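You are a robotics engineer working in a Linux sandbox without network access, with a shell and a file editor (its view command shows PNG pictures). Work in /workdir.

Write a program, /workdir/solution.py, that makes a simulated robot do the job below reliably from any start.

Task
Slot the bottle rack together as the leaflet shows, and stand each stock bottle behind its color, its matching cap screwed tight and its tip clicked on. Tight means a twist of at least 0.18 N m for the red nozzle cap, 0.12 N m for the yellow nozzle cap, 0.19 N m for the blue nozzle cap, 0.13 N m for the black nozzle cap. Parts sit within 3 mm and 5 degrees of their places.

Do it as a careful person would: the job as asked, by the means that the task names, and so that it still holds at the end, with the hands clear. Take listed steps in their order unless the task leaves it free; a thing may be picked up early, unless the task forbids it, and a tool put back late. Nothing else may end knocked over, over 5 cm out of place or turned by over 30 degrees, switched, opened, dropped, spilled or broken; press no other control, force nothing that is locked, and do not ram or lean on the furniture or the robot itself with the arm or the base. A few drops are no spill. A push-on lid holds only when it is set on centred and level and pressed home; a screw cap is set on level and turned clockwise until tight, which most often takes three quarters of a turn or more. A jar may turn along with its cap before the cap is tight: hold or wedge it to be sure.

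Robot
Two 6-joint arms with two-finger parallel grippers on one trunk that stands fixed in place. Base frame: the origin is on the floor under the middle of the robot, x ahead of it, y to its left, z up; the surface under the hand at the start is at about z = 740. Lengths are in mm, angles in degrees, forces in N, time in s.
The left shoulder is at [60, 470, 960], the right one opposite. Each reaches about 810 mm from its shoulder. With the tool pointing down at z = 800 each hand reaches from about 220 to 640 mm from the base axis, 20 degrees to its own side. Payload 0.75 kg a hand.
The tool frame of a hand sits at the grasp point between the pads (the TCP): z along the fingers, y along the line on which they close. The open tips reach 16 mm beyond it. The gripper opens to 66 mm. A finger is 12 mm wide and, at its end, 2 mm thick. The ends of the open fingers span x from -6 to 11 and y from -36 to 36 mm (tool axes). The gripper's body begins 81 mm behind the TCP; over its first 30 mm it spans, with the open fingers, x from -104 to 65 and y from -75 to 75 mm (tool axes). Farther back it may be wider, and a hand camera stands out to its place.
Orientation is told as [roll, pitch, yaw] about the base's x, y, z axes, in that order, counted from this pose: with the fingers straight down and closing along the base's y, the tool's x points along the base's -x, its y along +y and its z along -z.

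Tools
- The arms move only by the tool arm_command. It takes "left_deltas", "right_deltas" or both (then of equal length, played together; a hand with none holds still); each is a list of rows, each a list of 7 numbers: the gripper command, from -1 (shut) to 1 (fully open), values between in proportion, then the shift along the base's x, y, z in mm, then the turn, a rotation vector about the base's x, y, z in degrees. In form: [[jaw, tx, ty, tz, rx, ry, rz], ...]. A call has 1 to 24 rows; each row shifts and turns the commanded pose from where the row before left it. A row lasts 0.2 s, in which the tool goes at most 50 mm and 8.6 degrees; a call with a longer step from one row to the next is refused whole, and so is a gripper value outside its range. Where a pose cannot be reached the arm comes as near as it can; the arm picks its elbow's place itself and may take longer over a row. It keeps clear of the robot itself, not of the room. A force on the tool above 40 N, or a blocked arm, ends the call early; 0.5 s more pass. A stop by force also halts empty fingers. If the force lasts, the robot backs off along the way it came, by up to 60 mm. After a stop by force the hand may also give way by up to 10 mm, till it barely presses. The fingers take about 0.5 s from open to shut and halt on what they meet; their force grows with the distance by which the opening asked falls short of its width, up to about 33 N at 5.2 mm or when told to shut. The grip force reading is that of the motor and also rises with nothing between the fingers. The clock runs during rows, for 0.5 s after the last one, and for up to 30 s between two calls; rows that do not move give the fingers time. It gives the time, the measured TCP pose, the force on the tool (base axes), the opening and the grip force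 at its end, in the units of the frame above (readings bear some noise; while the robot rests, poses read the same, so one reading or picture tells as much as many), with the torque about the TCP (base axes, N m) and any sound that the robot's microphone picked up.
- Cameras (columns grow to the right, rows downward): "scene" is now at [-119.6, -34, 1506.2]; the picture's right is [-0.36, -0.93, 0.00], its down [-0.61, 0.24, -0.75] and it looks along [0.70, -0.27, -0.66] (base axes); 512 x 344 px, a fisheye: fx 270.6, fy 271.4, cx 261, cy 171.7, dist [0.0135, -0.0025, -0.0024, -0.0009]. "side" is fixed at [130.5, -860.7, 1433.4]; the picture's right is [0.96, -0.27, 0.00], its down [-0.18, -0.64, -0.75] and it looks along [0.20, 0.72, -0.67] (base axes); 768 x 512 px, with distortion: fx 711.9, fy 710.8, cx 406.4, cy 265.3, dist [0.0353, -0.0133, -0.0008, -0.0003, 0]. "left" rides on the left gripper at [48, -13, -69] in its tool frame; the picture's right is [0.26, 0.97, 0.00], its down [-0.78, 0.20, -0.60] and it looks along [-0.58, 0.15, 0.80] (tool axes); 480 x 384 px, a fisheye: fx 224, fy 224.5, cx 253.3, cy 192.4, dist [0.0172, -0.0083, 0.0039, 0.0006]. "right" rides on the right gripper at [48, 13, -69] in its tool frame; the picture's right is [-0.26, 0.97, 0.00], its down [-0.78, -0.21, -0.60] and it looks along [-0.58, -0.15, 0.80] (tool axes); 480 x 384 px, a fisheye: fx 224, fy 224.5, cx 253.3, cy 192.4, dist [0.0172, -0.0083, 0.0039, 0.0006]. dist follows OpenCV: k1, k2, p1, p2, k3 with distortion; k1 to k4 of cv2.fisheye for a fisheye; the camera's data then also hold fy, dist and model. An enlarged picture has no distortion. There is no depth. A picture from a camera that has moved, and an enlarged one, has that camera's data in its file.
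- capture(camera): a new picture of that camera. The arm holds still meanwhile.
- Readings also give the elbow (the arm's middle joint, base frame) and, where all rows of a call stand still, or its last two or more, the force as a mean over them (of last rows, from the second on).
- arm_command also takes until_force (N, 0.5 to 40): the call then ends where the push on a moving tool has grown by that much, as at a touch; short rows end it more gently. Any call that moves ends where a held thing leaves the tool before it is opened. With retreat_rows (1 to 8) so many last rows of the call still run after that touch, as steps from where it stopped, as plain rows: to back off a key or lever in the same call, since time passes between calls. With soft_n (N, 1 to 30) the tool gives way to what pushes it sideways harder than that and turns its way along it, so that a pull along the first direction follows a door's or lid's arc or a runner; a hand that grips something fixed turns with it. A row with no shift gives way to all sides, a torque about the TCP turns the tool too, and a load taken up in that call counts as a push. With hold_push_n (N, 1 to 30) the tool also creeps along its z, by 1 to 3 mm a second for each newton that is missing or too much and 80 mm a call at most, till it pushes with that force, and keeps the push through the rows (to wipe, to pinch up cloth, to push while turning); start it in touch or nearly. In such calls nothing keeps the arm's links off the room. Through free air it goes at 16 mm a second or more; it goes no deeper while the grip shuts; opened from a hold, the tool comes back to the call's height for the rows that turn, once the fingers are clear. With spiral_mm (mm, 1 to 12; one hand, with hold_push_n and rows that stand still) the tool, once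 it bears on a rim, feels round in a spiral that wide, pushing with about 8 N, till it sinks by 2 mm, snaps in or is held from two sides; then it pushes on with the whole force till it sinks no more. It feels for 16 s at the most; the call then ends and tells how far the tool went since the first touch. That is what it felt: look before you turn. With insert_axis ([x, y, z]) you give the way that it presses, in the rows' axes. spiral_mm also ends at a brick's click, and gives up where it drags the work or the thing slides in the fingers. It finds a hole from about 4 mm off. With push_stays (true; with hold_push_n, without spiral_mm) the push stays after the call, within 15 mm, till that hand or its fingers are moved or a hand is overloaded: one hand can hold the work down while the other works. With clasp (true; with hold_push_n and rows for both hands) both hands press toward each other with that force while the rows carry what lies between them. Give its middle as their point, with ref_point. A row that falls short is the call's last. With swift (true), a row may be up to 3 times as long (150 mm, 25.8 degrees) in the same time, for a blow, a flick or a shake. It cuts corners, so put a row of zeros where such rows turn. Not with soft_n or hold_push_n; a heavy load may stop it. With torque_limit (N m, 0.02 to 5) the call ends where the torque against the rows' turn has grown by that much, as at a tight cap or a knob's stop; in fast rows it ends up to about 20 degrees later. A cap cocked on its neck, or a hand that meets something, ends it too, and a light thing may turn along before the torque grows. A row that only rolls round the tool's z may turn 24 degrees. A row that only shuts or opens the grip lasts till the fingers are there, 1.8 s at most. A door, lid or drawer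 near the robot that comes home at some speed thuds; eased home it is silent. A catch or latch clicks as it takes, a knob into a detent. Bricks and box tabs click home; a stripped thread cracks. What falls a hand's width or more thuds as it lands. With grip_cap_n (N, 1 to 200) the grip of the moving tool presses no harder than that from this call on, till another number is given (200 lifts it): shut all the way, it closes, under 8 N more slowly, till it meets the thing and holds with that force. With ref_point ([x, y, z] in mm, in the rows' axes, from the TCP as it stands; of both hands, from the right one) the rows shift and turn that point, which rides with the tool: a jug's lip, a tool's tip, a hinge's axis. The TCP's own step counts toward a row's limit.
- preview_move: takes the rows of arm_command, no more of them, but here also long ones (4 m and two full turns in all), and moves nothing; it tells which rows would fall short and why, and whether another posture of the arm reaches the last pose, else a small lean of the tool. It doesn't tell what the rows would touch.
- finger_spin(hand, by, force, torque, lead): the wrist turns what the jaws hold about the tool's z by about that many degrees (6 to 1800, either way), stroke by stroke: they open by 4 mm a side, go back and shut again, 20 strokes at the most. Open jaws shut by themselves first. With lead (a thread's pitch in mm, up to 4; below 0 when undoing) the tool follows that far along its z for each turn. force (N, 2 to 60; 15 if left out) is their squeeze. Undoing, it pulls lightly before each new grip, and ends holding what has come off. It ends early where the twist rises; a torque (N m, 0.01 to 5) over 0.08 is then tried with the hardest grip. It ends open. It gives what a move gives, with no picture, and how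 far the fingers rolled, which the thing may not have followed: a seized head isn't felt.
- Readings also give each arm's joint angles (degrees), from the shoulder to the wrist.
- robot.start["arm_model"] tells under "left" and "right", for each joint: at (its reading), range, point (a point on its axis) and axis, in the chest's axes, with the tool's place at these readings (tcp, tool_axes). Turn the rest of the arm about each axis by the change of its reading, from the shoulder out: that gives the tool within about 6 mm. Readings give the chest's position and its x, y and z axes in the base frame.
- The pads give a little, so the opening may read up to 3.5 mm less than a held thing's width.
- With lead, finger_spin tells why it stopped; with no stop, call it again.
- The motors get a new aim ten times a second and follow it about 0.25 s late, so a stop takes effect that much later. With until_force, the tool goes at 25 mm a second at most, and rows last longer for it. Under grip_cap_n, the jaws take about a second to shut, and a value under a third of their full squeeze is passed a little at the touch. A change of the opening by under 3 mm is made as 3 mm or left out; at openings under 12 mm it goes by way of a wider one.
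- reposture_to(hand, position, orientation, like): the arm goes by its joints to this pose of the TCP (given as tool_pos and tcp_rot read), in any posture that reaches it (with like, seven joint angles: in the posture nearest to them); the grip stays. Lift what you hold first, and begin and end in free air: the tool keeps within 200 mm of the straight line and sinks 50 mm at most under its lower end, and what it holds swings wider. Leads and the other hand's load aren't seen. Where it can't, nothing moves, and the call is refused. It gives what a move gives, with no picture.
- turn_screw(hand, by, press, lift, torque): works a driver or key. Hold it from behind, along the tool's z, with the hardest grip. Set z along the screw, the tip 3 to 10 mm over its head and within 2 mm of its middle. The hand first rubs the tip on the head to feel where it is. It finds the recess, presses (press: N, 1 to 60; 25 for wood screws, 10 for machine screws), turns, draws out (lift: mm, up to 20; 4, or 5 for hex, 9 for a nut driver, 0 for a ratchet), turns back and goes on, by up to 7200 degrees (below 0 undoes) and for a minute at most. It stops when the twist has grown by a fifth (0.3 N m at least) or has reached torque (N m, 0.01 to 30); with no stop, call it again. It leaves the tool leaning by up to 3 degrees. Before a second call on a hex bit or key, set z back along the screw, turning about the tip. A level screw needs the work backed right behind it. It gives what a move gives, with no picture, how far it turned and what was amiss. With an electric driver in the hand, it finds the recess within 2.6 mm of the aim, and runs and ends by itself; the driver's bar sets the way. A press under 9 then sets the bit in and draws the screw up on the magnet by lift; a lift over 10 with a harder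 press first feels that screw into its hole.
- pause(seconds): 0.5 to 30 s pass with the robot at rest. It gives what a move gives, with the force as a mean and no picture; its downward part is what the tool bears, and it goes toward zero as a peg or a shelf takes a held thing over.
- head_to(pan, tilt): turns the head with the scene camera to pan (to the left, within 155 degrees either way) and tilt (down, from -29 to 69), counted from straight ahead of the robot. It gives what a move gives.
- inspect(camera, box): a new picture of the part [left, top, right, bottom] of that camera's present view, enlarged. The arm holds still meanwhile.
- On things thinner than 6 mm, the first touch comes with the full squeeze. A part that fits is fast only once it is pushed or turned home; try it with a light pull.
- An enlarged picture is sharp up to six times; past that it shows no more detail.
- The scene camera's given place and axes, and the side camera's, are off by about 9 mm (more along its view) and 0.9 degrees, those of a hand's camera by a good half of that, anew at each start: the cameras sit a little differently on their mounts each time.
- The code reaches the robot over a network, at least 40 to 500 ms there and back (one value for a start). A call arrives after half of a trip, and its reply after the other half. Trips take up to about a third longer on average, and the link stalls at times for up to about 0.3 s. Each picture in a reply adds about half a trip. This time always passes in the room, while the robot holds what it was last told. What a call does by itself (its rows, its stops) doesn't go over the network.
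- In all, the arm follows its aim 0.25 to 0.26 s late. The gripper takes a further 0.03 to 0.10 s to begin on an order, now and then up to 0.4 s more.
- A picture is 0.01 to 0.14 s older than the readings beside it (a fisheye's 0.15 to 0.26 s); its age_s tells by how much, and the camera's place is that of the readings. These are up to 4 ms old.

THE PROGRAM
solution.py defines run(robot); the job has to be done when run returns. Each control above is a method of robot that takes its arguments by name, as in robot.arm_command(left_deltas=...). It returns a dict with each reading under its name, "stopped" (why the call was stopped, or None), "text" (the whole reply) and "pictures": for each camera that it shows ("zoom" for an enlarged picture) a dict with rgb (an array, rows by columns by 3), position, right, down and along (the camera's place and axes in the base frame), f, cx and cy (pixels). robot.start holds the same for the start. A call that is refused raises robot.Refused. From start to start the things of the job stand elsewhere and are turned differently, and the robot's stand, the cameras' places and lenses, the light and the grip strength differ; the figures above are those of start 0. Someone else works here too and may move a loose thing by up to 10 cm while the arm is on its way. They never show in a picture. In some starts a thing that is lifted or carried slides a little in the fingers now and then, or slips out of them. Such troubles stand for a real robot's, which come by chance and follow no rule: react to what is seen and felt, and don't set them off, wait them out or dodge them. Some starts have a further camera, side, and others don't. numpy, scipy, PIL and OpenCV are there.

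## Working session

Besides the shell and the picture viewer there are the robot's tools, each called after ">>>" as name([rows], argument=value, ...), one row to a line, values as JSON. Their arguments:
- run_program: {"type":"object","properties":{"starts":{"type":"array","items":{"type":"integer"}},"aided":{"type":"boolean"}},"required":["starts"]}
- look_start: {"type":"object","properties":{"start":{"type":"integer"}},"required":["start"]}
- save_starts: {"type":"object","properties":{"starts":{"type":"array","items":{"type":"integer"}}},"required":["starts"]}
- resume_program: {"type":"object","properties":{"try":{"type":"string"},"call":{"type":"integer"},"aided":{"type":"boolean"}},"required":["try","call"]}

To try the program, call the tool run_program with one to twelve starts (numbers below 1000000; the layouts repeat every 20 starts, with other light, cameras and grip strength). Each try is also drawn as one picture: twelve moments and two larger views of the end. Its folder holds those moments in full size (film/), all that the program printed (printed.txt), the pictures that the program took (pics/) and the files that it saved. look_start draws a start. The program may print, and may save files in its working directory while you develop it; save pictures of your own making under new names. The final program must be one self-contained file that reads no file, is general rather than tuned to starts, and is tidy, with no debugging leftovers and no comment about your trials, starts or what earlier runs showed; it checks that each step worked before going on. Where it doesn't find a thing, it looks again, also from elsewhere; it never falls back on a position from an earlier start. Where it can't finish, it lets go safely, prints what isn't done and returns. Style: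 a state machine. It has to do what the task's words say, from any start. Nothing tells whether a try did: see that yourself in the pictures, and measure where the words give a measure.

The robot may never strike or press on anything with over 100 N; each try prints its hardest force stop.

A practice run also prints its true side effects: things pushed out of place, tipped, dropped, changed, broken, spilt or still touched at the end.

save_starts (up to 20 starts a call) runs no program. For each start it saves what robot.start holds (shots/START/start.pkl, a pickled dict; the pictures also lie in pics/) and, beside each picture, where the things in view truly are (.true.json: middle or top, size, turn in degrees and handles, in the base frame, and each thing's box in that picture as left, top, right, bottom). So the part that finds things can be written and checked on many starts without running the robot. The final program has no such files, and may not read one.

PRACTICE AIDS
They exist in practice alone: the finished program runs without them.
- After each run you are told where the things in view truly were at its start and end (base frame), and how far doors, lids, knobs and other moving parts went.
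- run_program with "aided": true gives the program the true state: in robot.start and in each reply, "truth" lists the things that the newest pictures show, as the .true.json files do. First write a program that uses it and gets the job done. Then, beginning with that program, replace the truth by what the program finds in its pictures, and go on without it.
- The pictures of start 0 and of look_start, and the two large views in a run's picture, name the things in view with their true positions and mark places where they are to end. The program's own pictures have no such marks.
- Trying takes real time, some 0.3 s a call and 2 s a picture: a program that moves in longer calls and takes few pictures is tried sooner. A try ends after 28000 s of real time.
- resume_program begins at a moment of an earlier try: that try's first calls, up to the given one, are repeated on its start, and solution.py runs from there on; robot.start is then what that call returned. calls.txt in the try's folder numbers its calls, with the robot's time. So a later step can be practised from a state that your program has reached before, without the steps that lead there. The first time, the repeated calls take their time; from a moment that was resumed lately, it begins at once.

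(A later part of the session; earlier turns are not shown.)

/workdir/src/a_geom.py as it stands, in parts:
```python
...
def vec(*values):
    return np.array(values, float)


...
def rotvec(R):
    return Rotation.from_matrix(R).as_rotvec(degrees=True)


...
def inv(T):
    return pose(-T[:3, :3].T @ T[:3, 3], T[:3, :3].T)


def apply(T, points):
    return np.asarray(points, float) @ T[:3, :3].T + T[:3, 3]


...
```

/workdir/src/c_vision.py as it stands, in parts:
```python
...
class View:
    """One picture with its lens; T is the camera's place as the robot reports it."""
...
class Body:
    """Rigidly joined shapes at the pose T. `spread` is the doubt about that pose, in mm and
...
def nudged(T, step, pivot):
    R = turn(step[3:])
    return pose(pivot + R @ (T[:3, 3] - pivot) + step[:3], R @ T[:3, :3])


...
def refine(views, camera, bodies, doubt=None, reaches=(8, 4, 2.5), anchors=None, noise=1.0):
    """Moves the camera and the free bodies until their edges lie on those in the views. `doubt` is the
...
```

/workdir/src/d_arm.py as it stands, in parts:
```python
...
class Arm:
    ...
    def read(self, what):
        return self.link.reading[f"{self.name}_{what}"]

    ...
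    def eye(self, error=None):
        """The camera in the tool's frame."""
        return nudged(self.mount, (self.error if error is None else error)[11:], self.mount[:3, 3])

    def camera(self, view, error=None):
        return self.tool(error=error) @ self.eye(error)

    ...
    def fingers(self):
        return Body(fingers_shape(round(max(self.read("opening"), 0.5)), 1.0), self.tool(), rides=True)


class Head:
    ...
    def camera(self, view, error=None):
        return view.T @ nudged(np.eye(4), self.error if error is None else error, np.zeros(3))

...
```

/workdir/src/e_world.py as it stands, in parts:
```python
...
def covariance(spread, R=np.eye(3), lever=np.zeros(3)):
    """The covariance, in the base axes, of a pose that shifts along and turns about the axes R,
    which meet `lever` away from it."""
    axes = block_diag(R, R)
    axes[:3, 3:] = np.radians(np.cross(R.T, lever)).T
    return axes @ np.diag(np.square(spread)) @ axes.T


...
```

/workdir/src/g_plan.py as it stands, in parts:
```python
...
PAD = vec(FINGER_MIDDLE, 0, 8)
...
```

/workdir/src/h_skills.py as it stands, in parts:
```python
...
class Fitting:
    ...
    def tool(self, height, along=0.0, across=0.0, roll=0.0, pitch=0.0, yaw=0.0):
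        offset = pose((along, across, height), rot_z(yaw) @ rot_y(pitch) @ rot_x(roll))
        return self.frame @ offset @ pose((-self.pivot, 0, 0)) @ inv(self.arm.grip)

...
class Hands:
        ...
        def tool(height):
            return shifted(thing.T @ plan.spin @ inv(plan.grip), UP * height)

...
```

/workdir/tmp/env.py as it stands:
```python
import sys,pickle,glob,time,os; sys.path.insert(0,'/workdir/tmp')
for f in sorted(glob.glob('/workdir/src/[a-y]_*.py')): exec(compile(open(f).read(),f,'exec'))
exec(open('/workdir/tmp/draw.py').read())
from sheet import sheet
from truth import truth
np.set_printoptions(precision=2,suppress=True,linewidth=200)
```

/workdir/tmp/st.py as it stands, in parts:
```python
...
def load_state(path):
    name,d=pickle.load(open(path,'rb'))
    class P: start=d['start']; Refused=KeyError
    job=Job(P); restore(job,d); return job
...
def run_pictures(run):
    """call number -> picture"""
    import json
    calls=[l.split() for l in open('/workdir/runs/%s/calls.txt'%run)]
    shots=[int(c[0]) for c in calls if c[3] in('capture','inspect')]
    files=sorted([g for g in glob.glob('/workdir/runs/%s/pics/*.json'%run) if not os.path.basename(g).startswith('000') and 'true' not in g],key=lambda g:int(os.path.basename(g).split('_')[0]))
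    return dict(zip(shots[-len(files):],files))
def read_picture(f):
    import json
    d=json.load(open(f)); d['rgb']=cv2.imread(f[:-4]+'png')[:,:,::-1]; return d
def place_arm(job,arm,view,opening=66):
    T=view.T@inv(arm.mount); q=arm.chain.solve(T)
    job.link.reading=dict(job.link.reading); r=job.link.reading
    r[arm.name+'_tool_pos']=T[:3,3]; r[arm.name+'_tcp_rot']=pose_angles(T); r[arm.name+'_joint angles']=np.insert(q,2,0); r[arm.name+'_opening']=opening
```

View /workdir/tmp/s.png

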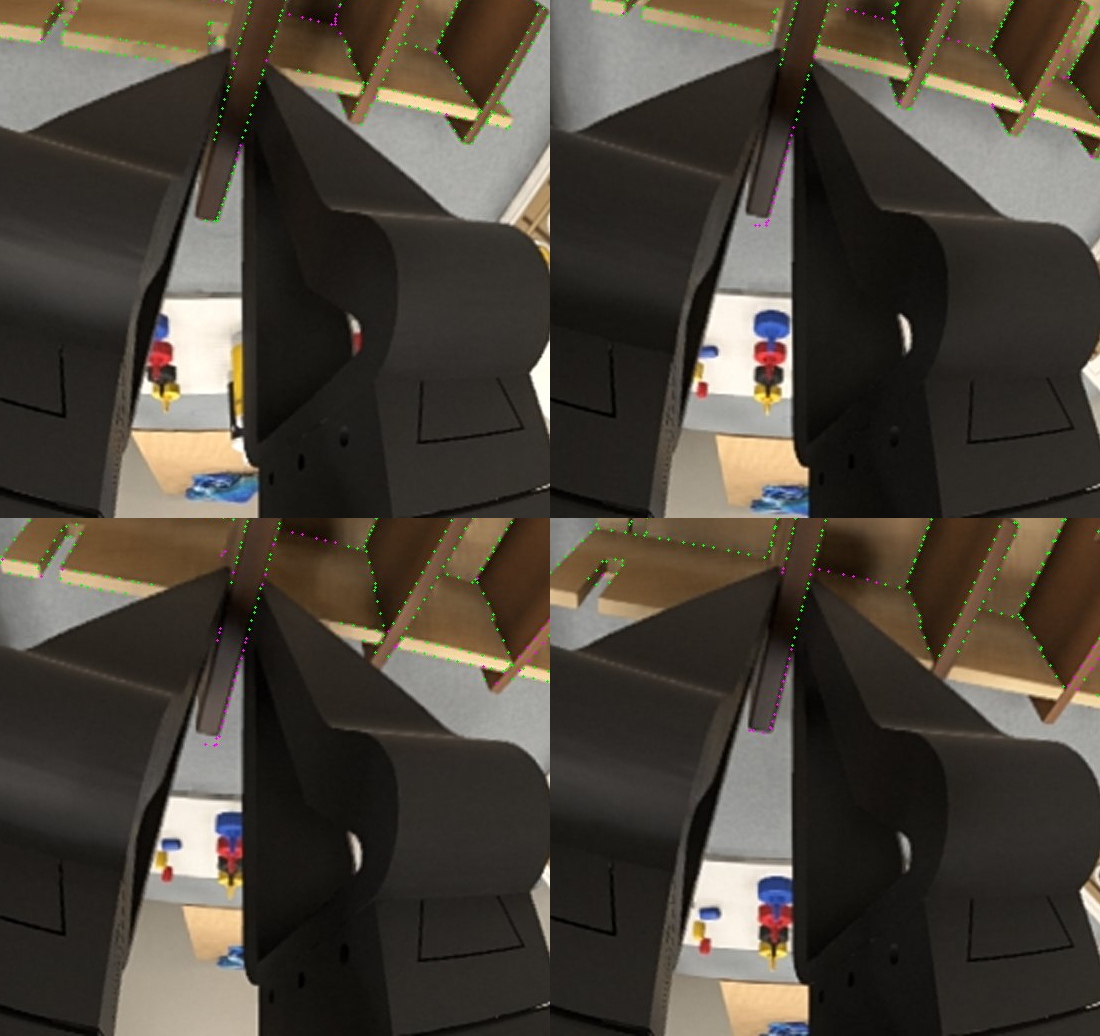

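```bash
cd /workdir && cat src/c_vision.py
```

```text
# ---------------------------------------------------------------- pictures

class View:
    """One picture with its lens; T is the camera's place as the robot reports it."""

    def __init__(self, picture, cast=(0.0, 0.0)):
        self.rgb = np.ascontiguousarray(picture["rgb"])
        self.height, self.width = self.rgb.shape[:2]
        u, _, vt = np.linalg.svd(np.c_[picture["right"], picture["down"], picture["along"]])
        self.T = pose(picture["position"], u @ vt)
        self.focal = vec(picture["f"], picture.get("fy", picture["f"]))
        self.centre = vec(picture["cx"], picture["cy"])
        self.fisheye = picture.get("model") == "fisheye"
        self.dist = np.array(picture["dist"], float) if self.fisheye else None
        smooth = cv2.GaussianBlur(self.rgb.astype(np.float32), (0, 0), 0.6)
        red, green, blue = np.moveaxis(np.log(smooth + 8), 2, 0)
        light = (red + green + blue) / 3
        self.level = float(np.percentile(light[::3, ::3], 90))
        self.features = np.dstack([red - green - cast[0], blue - green - cast[1], light - self.level]).astype(np.float32)
        self.tones = smooth

    def bent(self, theta):
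        s = theta * theta
        k = self.dist
        return theta * (1 + s * (k[0] + s * (k[1] + s * (k[2] + s * k[3]))))

    def project(self, P):
        """Pixels of points given in the camera's frame."""
        if self.fisheye:
            r = np.hypot(P[..., 0], P[..., 1]) + 1e-9
            scale = self.bent(np.minimum(np.arctan2(r, P[..., 2]), 1.5)) / r
        else:
            scale = 1 / np.maximum(P[..., 2], 1e-3)
        return P[..., :2] * scale[..., None] * self.focal + self.centre

    def rays(self, uv):
        xy = (np.asarray(uv, float) - self.centre) / self.focal
        r = np.hypot(xy[..., 0], xy[..., 1]) + 1e-9
        theta = np.arctan(r)
        if self.fisheye:
            theta = r.copy()
            for _ in range(4):
                theta += r - self.bent(theta)
        return np.concatenate([xy * (np.sin(theta) / r)[..., None], np.cos(theta)[..., None]], -1)

    def shows(self, uv, margin=3):
        inside = (uv[..., 0] >= margin) & (uv[..., 0] < self.width - margin)
        inside &= (uv[..., 1] >= margin) & (uv[..., 1] < self.height - margin)
        if self.fisheye and self.width < 500:
            inside &= np.linalg.norm(uv - self.centre, axis=-1) < 228 - margin
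        return inside

    def sample(self, image, uv):
        grid = uv.reshape(-1, uv.shape[-2], 2).astype(np.float32)
        out = cv2.remap(image, grid[..., 0], grid[..., 1], cv2.INTER_LINEAR, borderMode=cv2.BORDER_REPLICATE)
        return out.reshape(*uv.shape[:-1], -1)

    @property
    def odds(self):
        if not hasattr(self, "_odds"):
            self._odds = material_odds(self.features, self.tones > 246)
        return self._odds

    def odds_at(self, uv, material):
        u = np.clip(np.rint(uv[..., 0]).astype(int), 0, self.width - 1)
        v = np.clip(np.rint(uv[..., 1]).astype(int), 0, self.height - 1)
        return self.odds[v, u, material]


# Mean and spread of each material in log(red/green), log(blue/green) and log brightness.
PALETTE = np.array([
    [0.20, -0.33, -0.30, 0.09, 0.13, 0.40],
    [0.40, -0.22, -1.10, 0.12, 0.13, 0.40],
    [1.15, 0.00, -0.95, 0.35, 0.18, 0.50],
    [0.20, -1.40, -0.70, 0.15, 0.50, 0.50],
    [-0.55, 0.70, -0.80, 0.25, 0.30, 0.50],
    [0.00, 0.00, -1.70, 0.10, 0.10, 0.45],
    [0.01, -0.02, -0.15, 0.04, 0.06, 0.35],
    [-0.08, 0.07, -0.35, 0.04, 0.05, 0.30]], np.float32)


def material_odds(features, burnt):
    """For each pixel, the chance of each material; a burnt-out channel gives only a bound."""
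    out = np.empty(features.shape[:2] + (len(PALETTE),), np.float32)
    glare = np.nonzero(burnt.any(-1))
    red, green, blue = burnt[glare].T
    may_be_higher, may_be_lower = np.c_[red, blue, red & False], np.c_[green, green, red | True]
    for k, row in enumerate(PALETTE):
        miss = (features - row[:3]) / row[3:]
        out[..., k] = (1 + (miss ** 2).sum(-1) / 6) ** -4.5 / row[3:].prod()
        miss = miss[glare]
        miss = np.where(np.where(miss < 0, may_be_higher, may_be_lower), 0.3 * miss, miss)
        out[..., k][glare] = (1 + (miss ** 2).sum(-1) / 6) ** -4.5 * (1.0 if k in (PINE, WHITE) else 0.1)
    return out / out.sum(-1, keepdims=True)


def colour_cast(picture):
    """The camera's tint, taken from the bright, nearly grey pixels."""
    view = View(picture)
    a, b, light = view.features[view.tones.max(-1) < 250].T
    bright = light > np.percentile(light, 80)
    tint = vec(0.03, -0.05)
    for reach in (0.2, 0.12, 0.06):
        grey = bright & (np.hypot(a - tint[0], b - tint[1]) < reach)
        if grey.sum() > 50:
            tint = vec(np.median(a[grey]), np.median(b[grey]))
    return tint


# ---------------------------------------------------------------- fitting models to pictures

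class Body:
    """Rigidly joined shapes at the pose T. `spread` is the doubt about that pose, in mm and
    degrees along the base axes, or None for a body that only hides others."""

    def __init__(self, parts, T, spread=None, rides=False):
        self.parts = parts if isinstance(parts, list) else [(parts, np.eye(4))]
        self.T, self.rides = T.copy(), rides
        self.spread = None if spread is None else np.array(spread, float)
        self.seen, self.agreement, self.doubt = 0, 0.0, None


def trace(bodies, eye, rays):
    """Distance, material, normal and body index of what each ray meets first."""
    depth, material = np.full(len(rays), np.inf), np.full(len(rays), OPEN)
    normal, owner = np.zeros((len(rays), 3)), np.full(len(rays), -1)
    for index, body in enumerate(bodies):
        for shape, place in body.parts:
            T = body.T @ place
            to_middle = apply(T, shape.middle) - eye
            gap = to_middle @ to_middle - shape.radius ** 2
            near = np.flatnonzero(rays @ to_middle > math.sqrt(gap)) if gap > 0 else np.arange(len(rays))
            if len(near):
                t, m, n = shape.cast(apply(inv(T), eye), rays[near] @ T[:3, :3])
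                first = t < depth[near]
                hit = near[first]
                depth[hit], material[hit], normal[hit], owner[hit] = t[first], m[first], n[first] @ T[:3, :3].T, index
    return depth, material, normal, owner


def visible_edges(view, camera, bodies, index, spacing=4.0, most=700):
    """Points of a body's edges that the view shows, with the materials on their two sides."""
    body, eye, to_camera = bodies[index], camera[:3, 3], inv(camera)
    points, tangents = [], []
    for shape, place in body.parts:
        T = body.T @ place
        p, t = shape.outline(apply(inv(T), eye))
        points.append(apply(T, p))
        tangents.append(t @ T[:3, :3].T)
    P, tangent = np.vstack(points), np.vstack(tangents)
    local = apply(to_camera, P)
    uv = view.project(local)
    along = view.project(apply(to_camera, P + tangent)) - uv
    length = np.linalg.norm(along, axis=1) + 1e-9
    share = np.minimum(length / spacing, 1) * view.shows(uv) * (local[:, 2] > 5)
    share *= min(1, 2 * most / max(share.sum(), 1))
    keep = np.flatnonzero(np.diff(np.floor(np.r_[0, np.cumsum(share)])) > 0)
    P, uv = P[keep], uv[keep]
    across = np.c_[-along[keep, 1], along[keep, 0]] / length[keep, None]
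    distance = np.linalg.norm(P - eye, axis=1)
    reach = np.maximum(1.3, 0.75 * view.focal[0] / distance)[:, None]
    rays = view.rays(np.vstack([uv - reach * across, uv + reach * across])) @ camera[:3, :3].T
    depth, material, normal, owner = (a.reshape(2, len(P), *a.shape[1:]) for a in trace(bodies, eye, rays))
    facing = np.abs((normal * rays.reshape(2, len(P), 3)).sum(-1))
    rim = (facing < 0.35) & (owner[::-1] != index)
    on_body = (owner == index) & (np.abs(depth - distance) < np.where(rim, 25, 12))
    clear = (depth > distance - 1.5) | (on_body & (rim | (depth > distance - 6)))
    painted = (owner == index).all(0) & (facing < 0.3).any(0)
    crease = ((material[0] != material[1]) & ~painted) | ((normal[0] * normal[1]).sum(-1) < 0.6)
    ends = rays.reshape(2, len(P), 3) * np.minimum(depth, 1e4)[..., None]
    crease |= (np.abs(((ends[0] - ends[1]) * normal).sum(-1)) > 1.5).any(0)
    glancing = (material == SHEEN) | ((material == WALNUT) & (facing < 0.22))
    material[glancing] = SHEEN
    material[(material == BLACK) & (normal[..., 2] > 0.98)] = MOTLEY
    good = (on_body & ~glancing).any(0) & clear.all(0) & crease
    low, high = np.sort(material[:, good], axis=0)
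    faint = (low >= WHITE) & ((high != MOTLEY) | (low != WHITE))
    return {"local": apply(inv(body.T), P[good]), "across": across[good], "material": material[:, good],
            "rise": normal[1, good, 2] - normal[0, good, 2], "say": np.where(faint, 0.15, 1.0)}


def edge_evidence(view, uv, edges, reach):
    """How much each offset along the normals looks like the expected edge."""
    across, (left, right) = edges["across"], edges["material"]
    offsets = np.arange(-reach - 3, reach + 3.5)
    line = uv[:, None] + offsets[:, None] * across[:, None]
    sideways = across[:, None, ::-1] * (1, -1)
    tones = sum(view.sample(view.tones, line + k * sideways) for k in (-1, 0, 1)) / 3
    change = (tones[:, 4:-2] - tones[:, 2:-4]) / ((tones[:, 5:-1] + tones[:, 1:-5]) / 2 + 12)
    light = change.mean(-1)
    strength = np.sqrt(light ** 2 + 2.0 * ((change - light[..., None]) ** 2).sum(-1))
    steep = np.linalg.norm(tones[:, 4:-2] - tones[:, 2:-4], axis=-1)

    def fits(own, other):
        chance = view.odds_at(line, np.minimum(np.where(own == OPEN, other, own), TABLE)[:, None])
        anything = np.where(own == OPEN, other, own) >= SHEEN
        return np.where(anything[:, None], 0.7, np.where((own == OPEN)[:, None], 1 - chance, chance))

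    before, after = fits(left, right), fits(right, left)
    sides = (0.06 + (before[:, :-6] + before[:, 1:-5]) / 2) * (0.06 + (after[:, 6:] + after[:, 5:-1]) / 2)
    same = (left == right)[:, None]
    wrong_way = same & (np.abs(edges["rise"]) > 0.6)[:, None] & (light * edges["rise"][:, None] < 0)
    score = sides * np.where(wrong_way, 0.3, 1.0) * strength / (strength + 0.12) * np.where(same, 0.7, 1.0)
    peak = np.zeros_like(steep, bool)
    peak[:, 1:-1] = (steep[:, 1:-1] >= steep[:, :-2]) & (steep[:, 1:-1] > steep[:, 2:])
    peak &= (strength > 0.03) & view.shows(line[:, 3:-3], 2)
    curve = np.ones_like(steep)
    curve[:, 1:-1] = 2 * steep[:, 1:-1] - steep[:, :-2] - steep[:, 2:]
    place = offsets[3:-3] + np.gradient(steep, axis=1) / np.maximum(curve, 1e-6)
    return np.where(peak, score, 0.0), np.where(peak, place, 0.0)


def skew_rows(gradient, arm):
    """Derivative of gradient . dP for a shift (mm) and a turn (degrees) with lever `arm`."""
    return np.c_[gradient, np.radians(np.cross(arm, gradient))]


def nudged(T, step, pivot):
    R = turn(step[3:])
    return pose(pivot + R @ (T[:3, 3] - pivot) + step[:3], R @ T[:3, :3])


def deviation(T, reference):
    return np.r_[T[:3, 3] - reference[:3, 3], rotvec(T[:3, :3] @ reference[:3, :3].T)]


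def refine(views, camera, bodies, doubt=None, reaches=(8, 4, 2.5), anchors=None, noise=1.0):
    """Moves the camera and the free bodies until their edges lie on those in the views. `doubt` is the
    covariance of the camera, or of the camera and all free bodies. Returns the camera's pose and the
    new covariance of all of them; each free body gets its pose and a verdict."""
    free = [k for k, body in enumerate(bodies) if body.spread is not None]
    anchors = list(anchors or [camera] + [bodies[k].T for k in free])
    size = 6 * (len(free) + 1)
    prior = np.diag(np.concatenate([np.full(6, 1e-3)] + [bodies[k].spread for k in free]) ** 2)
    if doubt is not None:
        prior[:len(doubt), :len(doubt)] = doubt
    prior = np.linalg.inv(prior)
    normal = prior
    for reach in reaches:
        found = []
        for k in free:
            bodies[k].seen, bodies[k].agreement = 0, 0.0
        for view in views:
            zoom = max(1.0, view.focal[0] / 400) if len(views) > 1 else 1.0
            for slot, k in enumerate(free, 1):
                edges = visible_edges(view, camera, bodies, k)
                if len(edges["local"]):
                    uv = view.project(apply(inv(camera) @ bodies[k].T, edges["local"]))
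                    found.append((view, zoom, slot, edges, uv, *edge_evidence(view, uv, edges, math.ceil(reach * zoom) + 1)))
        for width in reach * vec(0.6, 0.45, 0.3, 0.25):
            normal = prior.copy()
            poses = [camera] + [bodies[k].T for k in free]
            offset = np.concatenate([deviation(T, anchor) for T, anchor in zip(poses, anchors)])
            pull = -prior @ offset
            verdicts = []
            for view, zoom, slot, edges, uv, score, place in found:
                body, across = bodies[free[slot - 1]], edges["across"]
                P = apply(body.T, edges["local"])
                local = apply(inv(camera), P)
                now = view.project(local)
                miss = place - ((now - uv) * across).sum(1)[:, None]
                weight = score * np.exp(-0.5 * (miss / (width * zoom)) ** 2)
                rows, best = np.arange(len(P)), weight.argmax(1)
                miss, trust = miss[rows, best], weight[rows, best] / (weight.sum(1) + 0.08)
                agrees = (np.abs(miss) < 1.5 * zoom) & (score[rows, best] > 0.1)
                verdicts.append((body, np.maximum(edges["say"], agrees).sum(), agrees.sum()))
                gradient = np.stack([((view.project(local + 0.01 * e) - now) * across).sum(1) for e in np.eye(3)], 1)
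                gradient = gradient @ camera[:3, :3].T / 0.01
                J = np.zeros((len(P), size))
                J[:, 6 * slot:6 * slot + 6] = skew_rows(gradient, P - body.T[:3, 3])
                if not body.rides:
                    J[:, :6] = -skew_rows(gradient, P - camera[:3, 3])
                w = trust / (noise * zoom * max(1.0, width)) ** 2
                normal += (J.T * w) @ J
                pull += (J.T * w) @ miss
            step = np.linalg.solve(normal, pull)
            for slot, k in enumerate(free, 1):
                bodies[k].T = nudged(bodies[k].T, step[6 * slot:6 * slot + 6], bodies[k].T[:3, 3])
            moved = nudged(camera, step[:6], camera[:3, 3])
            carry = moved @ inv(camera)
            for k, body in enumerate(bodies):
                if body.rides:
                    body.T = carry @ body.T
                    if k in free:
                        anchors[free.index(k) + 1] = carry @ anchors[free.index(k) + 1]
            camera = moved
        for body, count, matched in verdicts:
            body.agreement = (body.agreement * body.seen + matched) / (body.seen + count)
            body.seen += count
    covariance = np.linalg.inv(normal)
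    for slot, k in enumerate(free, 1):
        bodies[k].doubt = covariance[6 * slot:6 * slot + 6, 6 * slot:6 * slot + 6]
    return camera, covariance


def patches(view, camera, bodies, indices, count=260):
    """Points just inside the outlines of some bodies (sign 1) and just outside (sign -1)."""
    points, materials, signs = [], [], []
    for k in indices:
        edges = visible_edges(view, camera, bodies, k)
        P = apply(bodies[k].T, edges["local"])
        if not len(P):
            continue
        uv, distance = view.project(apply(inv(camera), P)), np.linalg.norm(P - camera[:3, 3], axis=1)
        scale = np.maximum(view.focal[0] / distance, 1.0)[:, None]
        for side in (-1, 1):
            for mm in (1.5, 5.0):
                rays = view.rays(uv + side * mm * scale * edges["across"]) @ camera[:3, :3].T
                depth, material, _, owner = trace(bodies, camera[:3, 3], rays)
                own = edges["material"][int(side < 0)]
                inside = (owner == k) & (material < WHITE)
                outside = (owner < 0) & (own < WHITE)
                use = inside | outside
                points.append((camera[:3, 3] + rays * np.where(inside, depth, distance)[:, None])[use])
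                materials.append(np.where(inside, material, own)[use])
                signs.append(np.where(inside, 1.0, -1.0)[use])
    if not points or not sum(map(len, points)):
        return np.zeros((0, 3)), np.zeros(0, int), np.zeros(0)
    points, materials, signs = np.vstack(points), np.concatenate(materials), np.concatenate(signs)
    keep = np.random.default_rng(0).permutation(len(points))[:count]
    return points[keep], materials[keep], signs[keep]


def search(view, camera, marks, pivot, doubt, rounds=5, tries=900):
    """The shift and turn about `pivot`, drawn from the covariance `doubt`, that best lays the
    marks on their colours; and the share of marks that then agree."""
    points, materials, signs = marks
    if len(points) < 8:
        return np.zeros(6), 0.0
    rng = np.random.default_rng(1)
    weights = np.where(signs > 0, 1 / max((signs > 0).sum(), 1), -1 / max((signs < 0).sum(), 1))
    root, inverse = np.linalg.cholesky(doubt), np.linalg.inv(doubt)
    parents, scale = np.zeros((1, 6)), 1.0
    for _ in range(rounds):
        steps = parents[rng.integers(len(parents), size=tries)] + scale * rng.standard_normal((tries, 6)) @ root.T
        steps[:len(parents)] = parents
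        R = Rotation.from_rotvec(steps[:, 3:], degrees=True).as_matrix()
        moved = (points - pivot) @ R.transpose(0, 2, 1) + (pivot + steps[:, None, :3] - camera[:3, 3])
        uv = view.project((moved @ camera[:3, :3]).astype(np.float32))
        agree = np.where(view.shows(uv, 0), view.odds_at(uv, materials), 0.3) @ weights
        order = np.argsort(-agree + 0.004 * ((steps @ inverse) * steps).sum(1))
        parents, scale = steps[order[:10]], scale * 0.45
    return parents[0], float(agree[order[0]])


def stencil(shape, T, eye):
    """Marks on the shape as seen from the eye and on a rim around it: points, materials, weights."""
    middle = apply(T, shape.middle)
    ahead = unit(middle - eye)
    right = unit(np.cross(ahead, UP + (1e-3, 0, 0)))
    axes = np.array([right, np.cross(ahead, right)])
    offsets = apply(T, shape.outline(apply(inv(T), eye))[0]) - eye
    flat = offsets @ axes.T * (np.linalg.norm(middle - eye) / np.maximum(offsets @ ahead, 20))[:, None]
    step = max(1.5, math.sqrt(np.ptp(flat, axis=0).prod() / 400))
    grid = np.dstack(np.meshgrid(*[np.arange(low - 2.5 * step, high + 2.6 * step, step) for low, high in zip(flat.min(0), flat.max(0))]))
    beside = (middle + grid @ axes).reshape(-1, 3)
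    rays = (beside - eye) / np.linalg.norm(beside - eye, axis=1, keepdims=True)
    depth, material, _ = shape.cast(apply(inv(T), eye), rays @ T[:3, :3])
    hit = np.isfinite(depth)
    rim = (cv2.dilate(hit.reshape(grid.shape[:2]).astype(np.uint8), np.ones((5, 5))).ravel() > 0) & ~hit
    rng = np.random.default_rng(0)
    on, off = rng.permutation(np.flatnonzero(hit & (material <= WHITE)))[:70], rng.permutation(np.flatnonzero(rim))[:50]
    points = np.vstack([eye + rays[on] * depth[on, None], beside[off]])
    weights = np.where(material[on] == WHITE, 0.4, 1.0)
    return (points, np.r_[material[on], np.full(len(off), shape.material)],
            np.r_[weights / max(weights.sum(), 1), np.full(len(off), -1 / max(len(off), 1))])


def hidden_by(view, camera, bodies, coarse=3):
    """The pixels that the bodies cover."""
    uv = np.dstack(np.meshgrid(np.arange(0, view.width, coarse), np.arange(0, view.height, coarse))) + (coarse - 1) / 2
    depth = trace(bodies, camera[:3, 3], view.rays(uv.reshape(-1, 2)) @ camera[:3, :3].T)[0]
    mask = cv2.dilate(np.isfinite(depth).reshape(uv.shape[:2]).astype(np.uint8), np.ones((2, 2)), anchor=(0, 0))
    return np.kron(mask, np.ones((coarse, coarse), np.uint8))[:view.height, :view.width] > 0


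def candidates(view, camera, shape, rest, spots, hidden, most):
    """The poses, of a shape that rests on the spots in any heading, that best match the colours."""
    eye, to_camera = camera[:3, 3], inv(camera).astype(np.float32)
    rng = np.random.default_rng(0)

    def chance(points, materials):
        uv = view.project(points.astype(np.float32) @ to_camera[:3, :3].T + to_camera[:3, 3])
        u, v = (np.clip(np.rint(uv[..., k]).astype(int), 0, size - 1) for k, size in enumerate((view.width, view.height)))
        return np.where(view.shows(uv, 0) & ~hidden[v, u], view.odds[v, u, materials], 0.12)

    def polished(spot, yaw):
        points, materials, weights = stencil(shape, pose(spot, rot_z(yaw)) @ rest, eye)
        best = np.zeros(3)
        for scale in (1.0, 0.5, 0.25):
            tries = np.vstack([best, best + scale * rng.standard_normal((90, 3)) * (stride, stride, 180 / turns * (turns > 1))])
            flat = ((points - spot) @ (1, 1j, 0)) * np.exp(1j * np.radians(tries[:, 2:])) + tries[:, :1] + 1j * tries[:, 1:2]
            scores = chance(np.dstack([flat.real + spot[0], flat.imag + spot[1], points[:, 2] + 0 * flat.real]), materials) @ weights
            best = tries[scores.argmax()]
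        return scores.max(), spot + (best[0], best[1], 0), yaw + best[2]

    def distinct(found, count):
        best = []
        for score, spot, yaw in sorted(found, key=lambda item: -item[0]):
            if len(best) < count and all(np.linalg.norm(spot - s) > 0.3 * shape.radius + 4 or abs(wrap(yaw - y)) > 100 for _, s, y in best):
                best.append((score, spot, yaw))
        return best

    stride = spot_stride(shape)
    probes = apply(rest, shape.middle + 0.7 * (shape.points[::len(shape.points) // 16] - shape.middle)) * (0.15, 0.15, 1)
    paints = {shape.material} | {label[4] for label in getattr(shape, "labels", ())[1:]}
    promise = sum(chance(spots[:, None] + probes, paint) - 0.12 * (paint != shape.material) for paint in paints).mean(1)
    spots = spots[promise > min(0.3, 0.6 * promise.max(initial=0) + 0.05) - 0.12 * (len(paints) - 1)]
    if not len(spots):
        return []
    spots = spots[rng.permutation(len(spots))[:1500]]
    cells = np.floor(spots[:, :2] / (0.35 * np.linalg.norm(spots.mean(0) - eye)))
    turns = 1 if isinstance(shape, Turned) and rest[2, 2] > 0.99 else int(np.clip(shape.radius / 2, 16, 40))
    found = []
    for cell in np.unique(cells, axis=0):
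        here = spots[(cells == cell).all(1)]
        for yaw in np.arange(turns) * 360 / turns:
            points, materials, weights = stencil(shape, pose(here.mean(0), rot_z(yaw)) @ rest, eye)
            scores = chance(here[:, None] + (points - here.mean(0)), materials) @ weights
            found += [(scores[k], here[k], yaw) for k in np.argsort(-scores)[:most] if scores[k] > 0.1]
    found = [polished(spot, yaw) for _, spot, yaw in distinct(found, 2 * most + 10)]
    return [pose(spot, rot_z(yaw)) @ rest for _, spot, yaw in distinct(found, most)]


def spot_stride(shape):
    return float(np.clip(shape.radius / 10, 2.5, 10.0))
```

```bash
cd /workdir && export OMP_NUM_THREADS=1 OPENBLAS_NUM_THREADS=1; cat tmp/st.py; cat > tmp/ms.py <<'EOF'
exec(open('/workdir/tmp/st.py').read())
import time
def go(run,sc,lcs):
  for lc in lcs:
    job=load_state('/workdir/runs/%s/state_%04d.pkl'%(run,sc)); arm=job.arm
    v=View(read_picture(run_pictures(run)[lc]),arm.cast); place_arm(job,arm,v,4.8)
    cam=arm.camera(v); tool=arm.tool(); out=[]; t=time.time()
    for x,z,r in itertools.product((-4,0,4),(0,5),(-10,-5,0,5,10)):
        g=nudged(arm.first_grip,vec(x,0,z,0,r,0),PAD)
        b=Body(arm.held.shape,tool@g,np.ones(6),rides=True)
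        lever = tool[:3, :3] @ (g[:3, 3] - PAD)
        refine([v],cam,[b,arm.fingers()],block_diag(1e-6*np.eye(6),covariance(vec(2,.5,2.5,1,3,1),tool[:3,:3],lever)),(8,4,2.5,2))
        G=inv(tool)@b.T; D=G@inv(arm.first_grip)
        out.append((round(b.agreement,2),round(b.seen),np.r_[apply(D,PAD)-PAD,rotvec(D[:3,:3])].round(1)))
    out.sort(key=lambda o:-o[0]); print(lc,round(time.time()-t,1))
    for o in out[:5]: print('  ',*o)
go('028_start173',185,[187,189,195,211,245])
go('028_start173',147 if 0 else int(sorted(f for f in __import__('os').listdir('/workdir/runs/028_start173') if f.startswith('state_014'))[-1][6:10]),[151,162])
EOF
python tmp/ms.py
```

```text
exec(open('/workdir/tmp/env.py').read())
exec(open('/workdir/exp/dev.py').read())
def note(*a): print(*a)
def seen(*a): pass
def load_state(path):
    name,d=pickle.load(open(path,'rb'))
    class P: start=d['start']; Refused=KeyError
    job=Job(P); restore(job,d); return job
def picture_of(run,n,cam):
    import json
    f=[g for g in glob.glob('/workdir/runs/%s/pics/*_%s.json'%(run,cam)) if int(os.path.basename(g).split('_')[0])==n][0]
    d=json.load(open(f)); d['rgb']=cv2.imread(f[:-4]+'png')[:,:,::-1]; return d
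def run_pictures(run):
    """call number -> picture"""
    import json
    calls=[l.split() for l in open('/workdir/runs/%s/calls.txt'%run)]
    shots=[int(c[0]) for c in calls if c[3] in('capture','inspect')]
    files=sorted([g for g in glob.glob('/workdir/runs/%s/pics/*.json'%run) if not os.path.basename(g).startswith('000') and 'true' not in g],key=lambda g:int(os.path.basename(g).split('_')[0]))
    return dict(zip(shots[-len(files):],files))
def read_picture(f):
    import json
    d=json.load(open(f)); d['rgb']=cv2.imread(f[:-4]+'png')[:,:,::-1]; return d
def place_arm(job,arm,view,opening=66):
    T=view.T@inv(arm.mount); q=arm.chain.solve(T)
    job.link.reading=dict(job.link.reading); r=job.link.reading
    r[arm.name+'_tool_pos']=T[:3,3]; r[arm.name+'_tcp_rot']=pose_angles(T); r[arm.name+'_joint angles']=np.insert(q,2,0); r[arm.name+'_opening']=opening
187 1.2
   0.82 99 [ 0.7 -0.1  5.2 -0.1 -7.3 -0.2]
   0.79 99 [ 0.5 -0.1  5.2 -0.3 -7.2 -0.1]
   0.77 101 [ 0.6 -0.   5.1 -0.4 -6.3 -0.3]
   0.77 100 [ 0.6 -0.3  3.4 -0.4 -8.4  0. ]
   0.76 99 [ 1.6  0.   7.2  0.6  6.9 -1.7]
189 1.3
   0.82 98 [ 0.6 -0.1  5.2 -0.2 -6.8 -0.2]
   0.81 99 [ 0.6 -0.   5.3 -0.3 -6.9 -0.2]
   0.8 98 [-0.  -0.4  2.  -0.  -6.6 -0.2]
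   0.8 100 [ 0.8 -0.   5.  -0.4 -6.1 -0.3]
   0.8 98 [ 0.3 -0.2  4.1 -0.  -2.  -0.8]
195 1.0
   0.74 102 [  0.5  -0.5   0.1   0.3 -12.3   0.6]
   0.73 112 [ 0.4  0.   4.6  0.4 -5.5 -0.3]
   0.73 109 [ 0.5  0.1  5.6  1.1 -7.4  0.1]
   0.72 109 [ 0.7  0.   4.1  0.3 -3.3 -0.7]
   0.71 106 [ 0.4  0.2  5.8  1.2 -8.8  0.2]
211 1.0
   0.8 99 [ 0.5 -0.2  3.4 -0.1 -9.9  0.2]
   0.78 103 [ 0.4 -0.1  4.9 -0.2 -6.5 -0.3]
   0.78 101 [ 0.5 -0.1  4.6 -0.3 -6.1 -0.4]
   0.78 101 [ 0.4 -0.1  4.7 -0.3 -5.9 -0.4]
   0.77 101 [  0.3  -0.5  -0.3  -0.3 -11.6   0.1]
245 1.1
   0.76 97 [  1.1  -0.3   7.1   0.5 -10.9  -0.4]
   0.76 98 [ 0.5 -0.2  5.1 -0.  -1.8 -1.7]
   0.76 97 [ 0.5 -0.2  5.   0.1 -1.5 -1.7]
   0.75 102 [ 0.1 -0.5  1.7  0.  -7.  -1.2]
   0.75 96 [  1.2  -0.3   7.2   0.4 -11.3  -0.3]
151 1.0
   0.92 114 [ 1.4  0.1  2.5  1.5  6.1 -1. ]
   0.91 114 [ 1.5  0.1  2.5  1.5  6.5 -1.1]
   0.9 110 [ 0.6 -0.1 -0.4 -0.4  1.8 -0.2]
   0.89 110 [ 0.4  0.  -0.  -0.5  1.  -0.2]
   0.89 111 [ 0.4  0.  -0.1 -0.4  1.  -0.2]
162 1.0
   0.83 112 [ 0.5  0.  -0.3 -0.4  1.4 -0.4]
   0.83 112 [ 0.5  0.  -0.4 -0.3  1.6 -0.4]
   0.82 111 [ 0.6 -0.  -0.6 -0.3  1.8 -0.4]
   0.82 118 [ 1.3  0.1  0.9 -0.   6.2 -1. ]
   0.82 119 [ 1.2  0.1  0.8 -0.3  5.2 -0.8]
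```

```bash
cd /workdir && for f in runs/02[458]_start*/log.txt; do awk -v f=${f:5:12} '/STATE/{st=$4; w=$5" "$6" "$7" "$8; n=0} /HELD/{n++} /SLID/{s=$0; sub(/.*HELD/,"",s); sub(/SLID.*/,"",s); print f,$1,n,w,s}' $f; done | sed 's/ \+/ /g' | cut -c1-120
```

```text
024_start140 [801 1 click the red tip 0.81/21 [ 1. -0.1 -0.3 0.2 3.4 -0.2] 
024_start140 [839 1 click the yellow tip 0.93/29 [-0.2 -0.1 0.1 -0.2 3. 0.4] 
024_start140 [928 1 click the black tip 0.71/28 [ 6. 1.1 9.4 -1.4 -8. 0.5] 
024_start140 [930 2 click the black tip 0.87/31 [ 0.1 0.9 -1.7 -1.3 -8.8 0.8] 
024_start142 [73 1 slot in divider 1 0.98/81 [-4.3 0.3 4.3 -0.3 -6.7 0.2] 
024_start142 [309 1 slot in divider 3 0.93/90 [ 9.8 -0.2 -5.7 -0.4 12.6 -0.5] 
024_start142 [358 1 slot in divider 3 0.84/107 [ 2.7 0. -3.8 0.8 8.4 0.6] 
024_start142 [474 4 slot in divider 5 0.76/86 [-2.1 0.3 -1.8 -0.7 -2.6 -0.6] 
024_start142 [1256 2 click the black tip 0.89/19 [ 0.5 -0. -2.2 0.1 -2.9 -0.2] 
024_start142 [1278 2 click the black tip 0.75/4 [-6.2 0.1 -5. -0. -0. -0.2] 
024_start145 [940 2 click the black tip 1.00/9 [-0.1 0. 0.9 -0. -4.6 -0. ] 
024_start145 [942 3 click the black tip 0.89/9 [-0.7 -0. -0.7 0.1 -6.8 0. ] 
024_start145 [982 1 click the yellow tip 0.90/29 [ 4.4 0.4 1.9 -0.7 -6.8 0.5] 
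024_start147 [255 1 slot in the rail 0.88/121 [ 1.7 0.1 -7. -1.4 3. -0.5] 
024_start147 [272 4 slot in the rail 0.89/114 [ 4.3 1.3 -4.7 -1.9 5.8 0. ] 
024_start147 [354 1 slot in the rail 0.86/104 [-0.7 0.8 -4.2 -0.7 1.5 0.6] 
024_start147 [1199 2 click the red tip 0.61/23 [ 2. -0.4 0.5 0.6 7.2 0.5] 
024_start147 [1206 1 click the red tip 0.73/22 [ 0.8 -0. -1.8 0.5 -0.5 0.2] 
024_start147 [1304 2 click the blue tip 1.00/26 [-0.6 -0.3 -2.1 0.4 -2.5 0.1] 
024_start147 [1309 3 click the blue tip 0.96/28 [ 0.1 -0.1 -0.2 0.2 0. -0.2] 
024_start156 [362 5 slot in divider 4 0.93/99 [ 6.6 -0.4 -4.5 0.1 8.9 0. ] 
024_start156 [384 1 slot in divider 4 0.90/96 [ 5.5 0.1 -4.3 -0.1 8.7 0. ] 
025_start161 [106 2 slot in divider 1 0.88/52 [ 4.2 0.5 1.8 -1.2 8.6 -1.2] 
025_start161 [239 3 slot in divider 1 0.91/57 [ 2.6 -1.1 1.1 1.3 6.5 0.8] 
025_start161 [370 4 slot in divider 4 0.96/98 [-5. -0.3 -3.5 -0.3 -7.1 0.6] 
025_start161 [442 1 slot in divider 5 0.94/109 [ 4.1 0.2 -10.1 -0.4 7.1 -0.3] 
025_start161 [455 4 slot in divider 5 0.94/102 [-1.6 -0.5 2.5 1.5 -3.6 0.1] 
025_start161 [1161 2 click the black tip 1.00/18 [-0.7 -0.1 -0.6 0.1 -0.5 -0.1] 
025_start168 [129 4 slot in divider 1 0.71/31 [-7.7 -0.1 16. -0.5 -4.9 -0.9] 
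025_start168 [176 4 slot in divider 2 0.95/84 [-0.7 -0.2 0.9 0.4 -0.7 0.1] 
025_start168 [1011 2 click the yellow tip 0.95/21 [ 0.7 0. -1.7 -0.3 3.7 0.1] 
025_start169 [1101 4 click the black tip 1.00/23 [ 0.8 0.1 -1.1 0.2 1.9 0.8] 
025_start169 [1232 1 click the black tip 1.00/22 [ 0.4 0.1 -0.9 0.1 2.8 -0.1] 
025_start169 [1327 1 click the black tip 0.50/12 [-10.2 0.7 -0.5 -0.4 -34.7 0.1] 
025_start171 [398 1 slot in divider 2 0.83/111 [ 5. -0.1 -4.7 0.1 7.9 0.2] 
025_start171 [480 1 slot in divider 3 0.91/99 [ 7.2 -0.2 -5.8 -0.1 11.6 0.1] 
025_start171 [523 7 slot in divider 3 0.88/118 [ 4.7 -0. -3.9 0.4 9. -0.1] 
025_start171 [580 6 slot in divider 4 0.87/99 [ 9.1 -0.2 -6.8 -0.2 12.8 0.2] 
025_start171 [610 4 slot in divider 4 0.81/115 [ 3.4 0.1 -2.4 0.2 6.9 -0.2] 
025_start174 [173 3 slot in divider 2 0.93/108 [ 7.6 -0.2 -4.2 -0.3 10.8 -0.4] 
025_start174 [216 8 slot in divider 2 0.85/110 [ 6.2 -0.1 -4.1 0.4 10.5 -0.1] 
025_start174 [246 4 slot in divider 2 0.85/126 [ 3.2 -0.1 -3.8 0.1 6.5 -0.3] 
025_start174 [266 6 slot in divider 2 0.88/133 [ 2.9 0. -4.5 -0.1 6.5 -0.1] 
025_start174 [305 2 slot in divider 2 0.49/63 [ -3.7 0.1 -12.7 -0. -10.2 -0.2] 
025_start174 [324 4 slot in divider 2 0.62/52 [ 5.9 0.3 -0.4 -0.7 7.2 -0.8] 
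025_start176 [395 6 slot in divider 4 0.86/107 [ 8.7 -0.1 -6. -0.5 12.2 -0.2] 
025_start176 [450 6 slot in divider 4 0.73/121 [ 3.7 -0.7 -2. 1.3 7.2 0.6] 
025_start178 [247 3 slot in divider 2 0.90/92 [ 5.6 -0.4 -2.7 -0.1 6.2 0.3] 
025_start178 [305 1 slot in divider 4 0.89/88 [ -7.5 -0.5 0.7 -0.4 -10.5 -0.2] 
025_start179 [331 6 slot in divider 3 0.90/129 [ 8.4 -0.2 -5. 0.1 12.1 0. ] 
025_start179 [363 4 slot in divider 3 0.92/132 [ 4.1 -0.2 -3.2 0.2 7.2 -0.1] 
025_start179 [395 1 slot in divider 3 0.91/142 [ 3.8 0.4 -4.2 -0.2 8.8 0.1] 
025_start179 [468 6 slot in divider 4 0.90/134 [ 7.9 -0.3 -7.6 0.3 11.3 0. ] 
025_start179 [499 4 slot in divider 4 0.88/133 [ 3. -0. -3.7 0.1 6.6 -0. ] 
025_start179 [531 1 slot in divider 4 0.91/147 [ 3. 0.3 -4.3 -0.5 8. 0.2] 
025_start179 [640 6 slot in divider 5 0.88/139 [ 6.6 -0.1 -10. -0. 10.5 -0.2] 
025_start179 [679 5 slot in divider 5 0.90/139 [ 2.8 -0. -5.7 0.2 9. 0.1] 
028_start173 [211 5 slot in divider 4 0.77/101 [-4. 0.1 5.3 -0.3 -5.9 -0.5] 
028_start173 [278 3 slot in divider 4 0.76/97 [-2.1 -0.7 2.4 0.7 -3.8 -0.3] 
```

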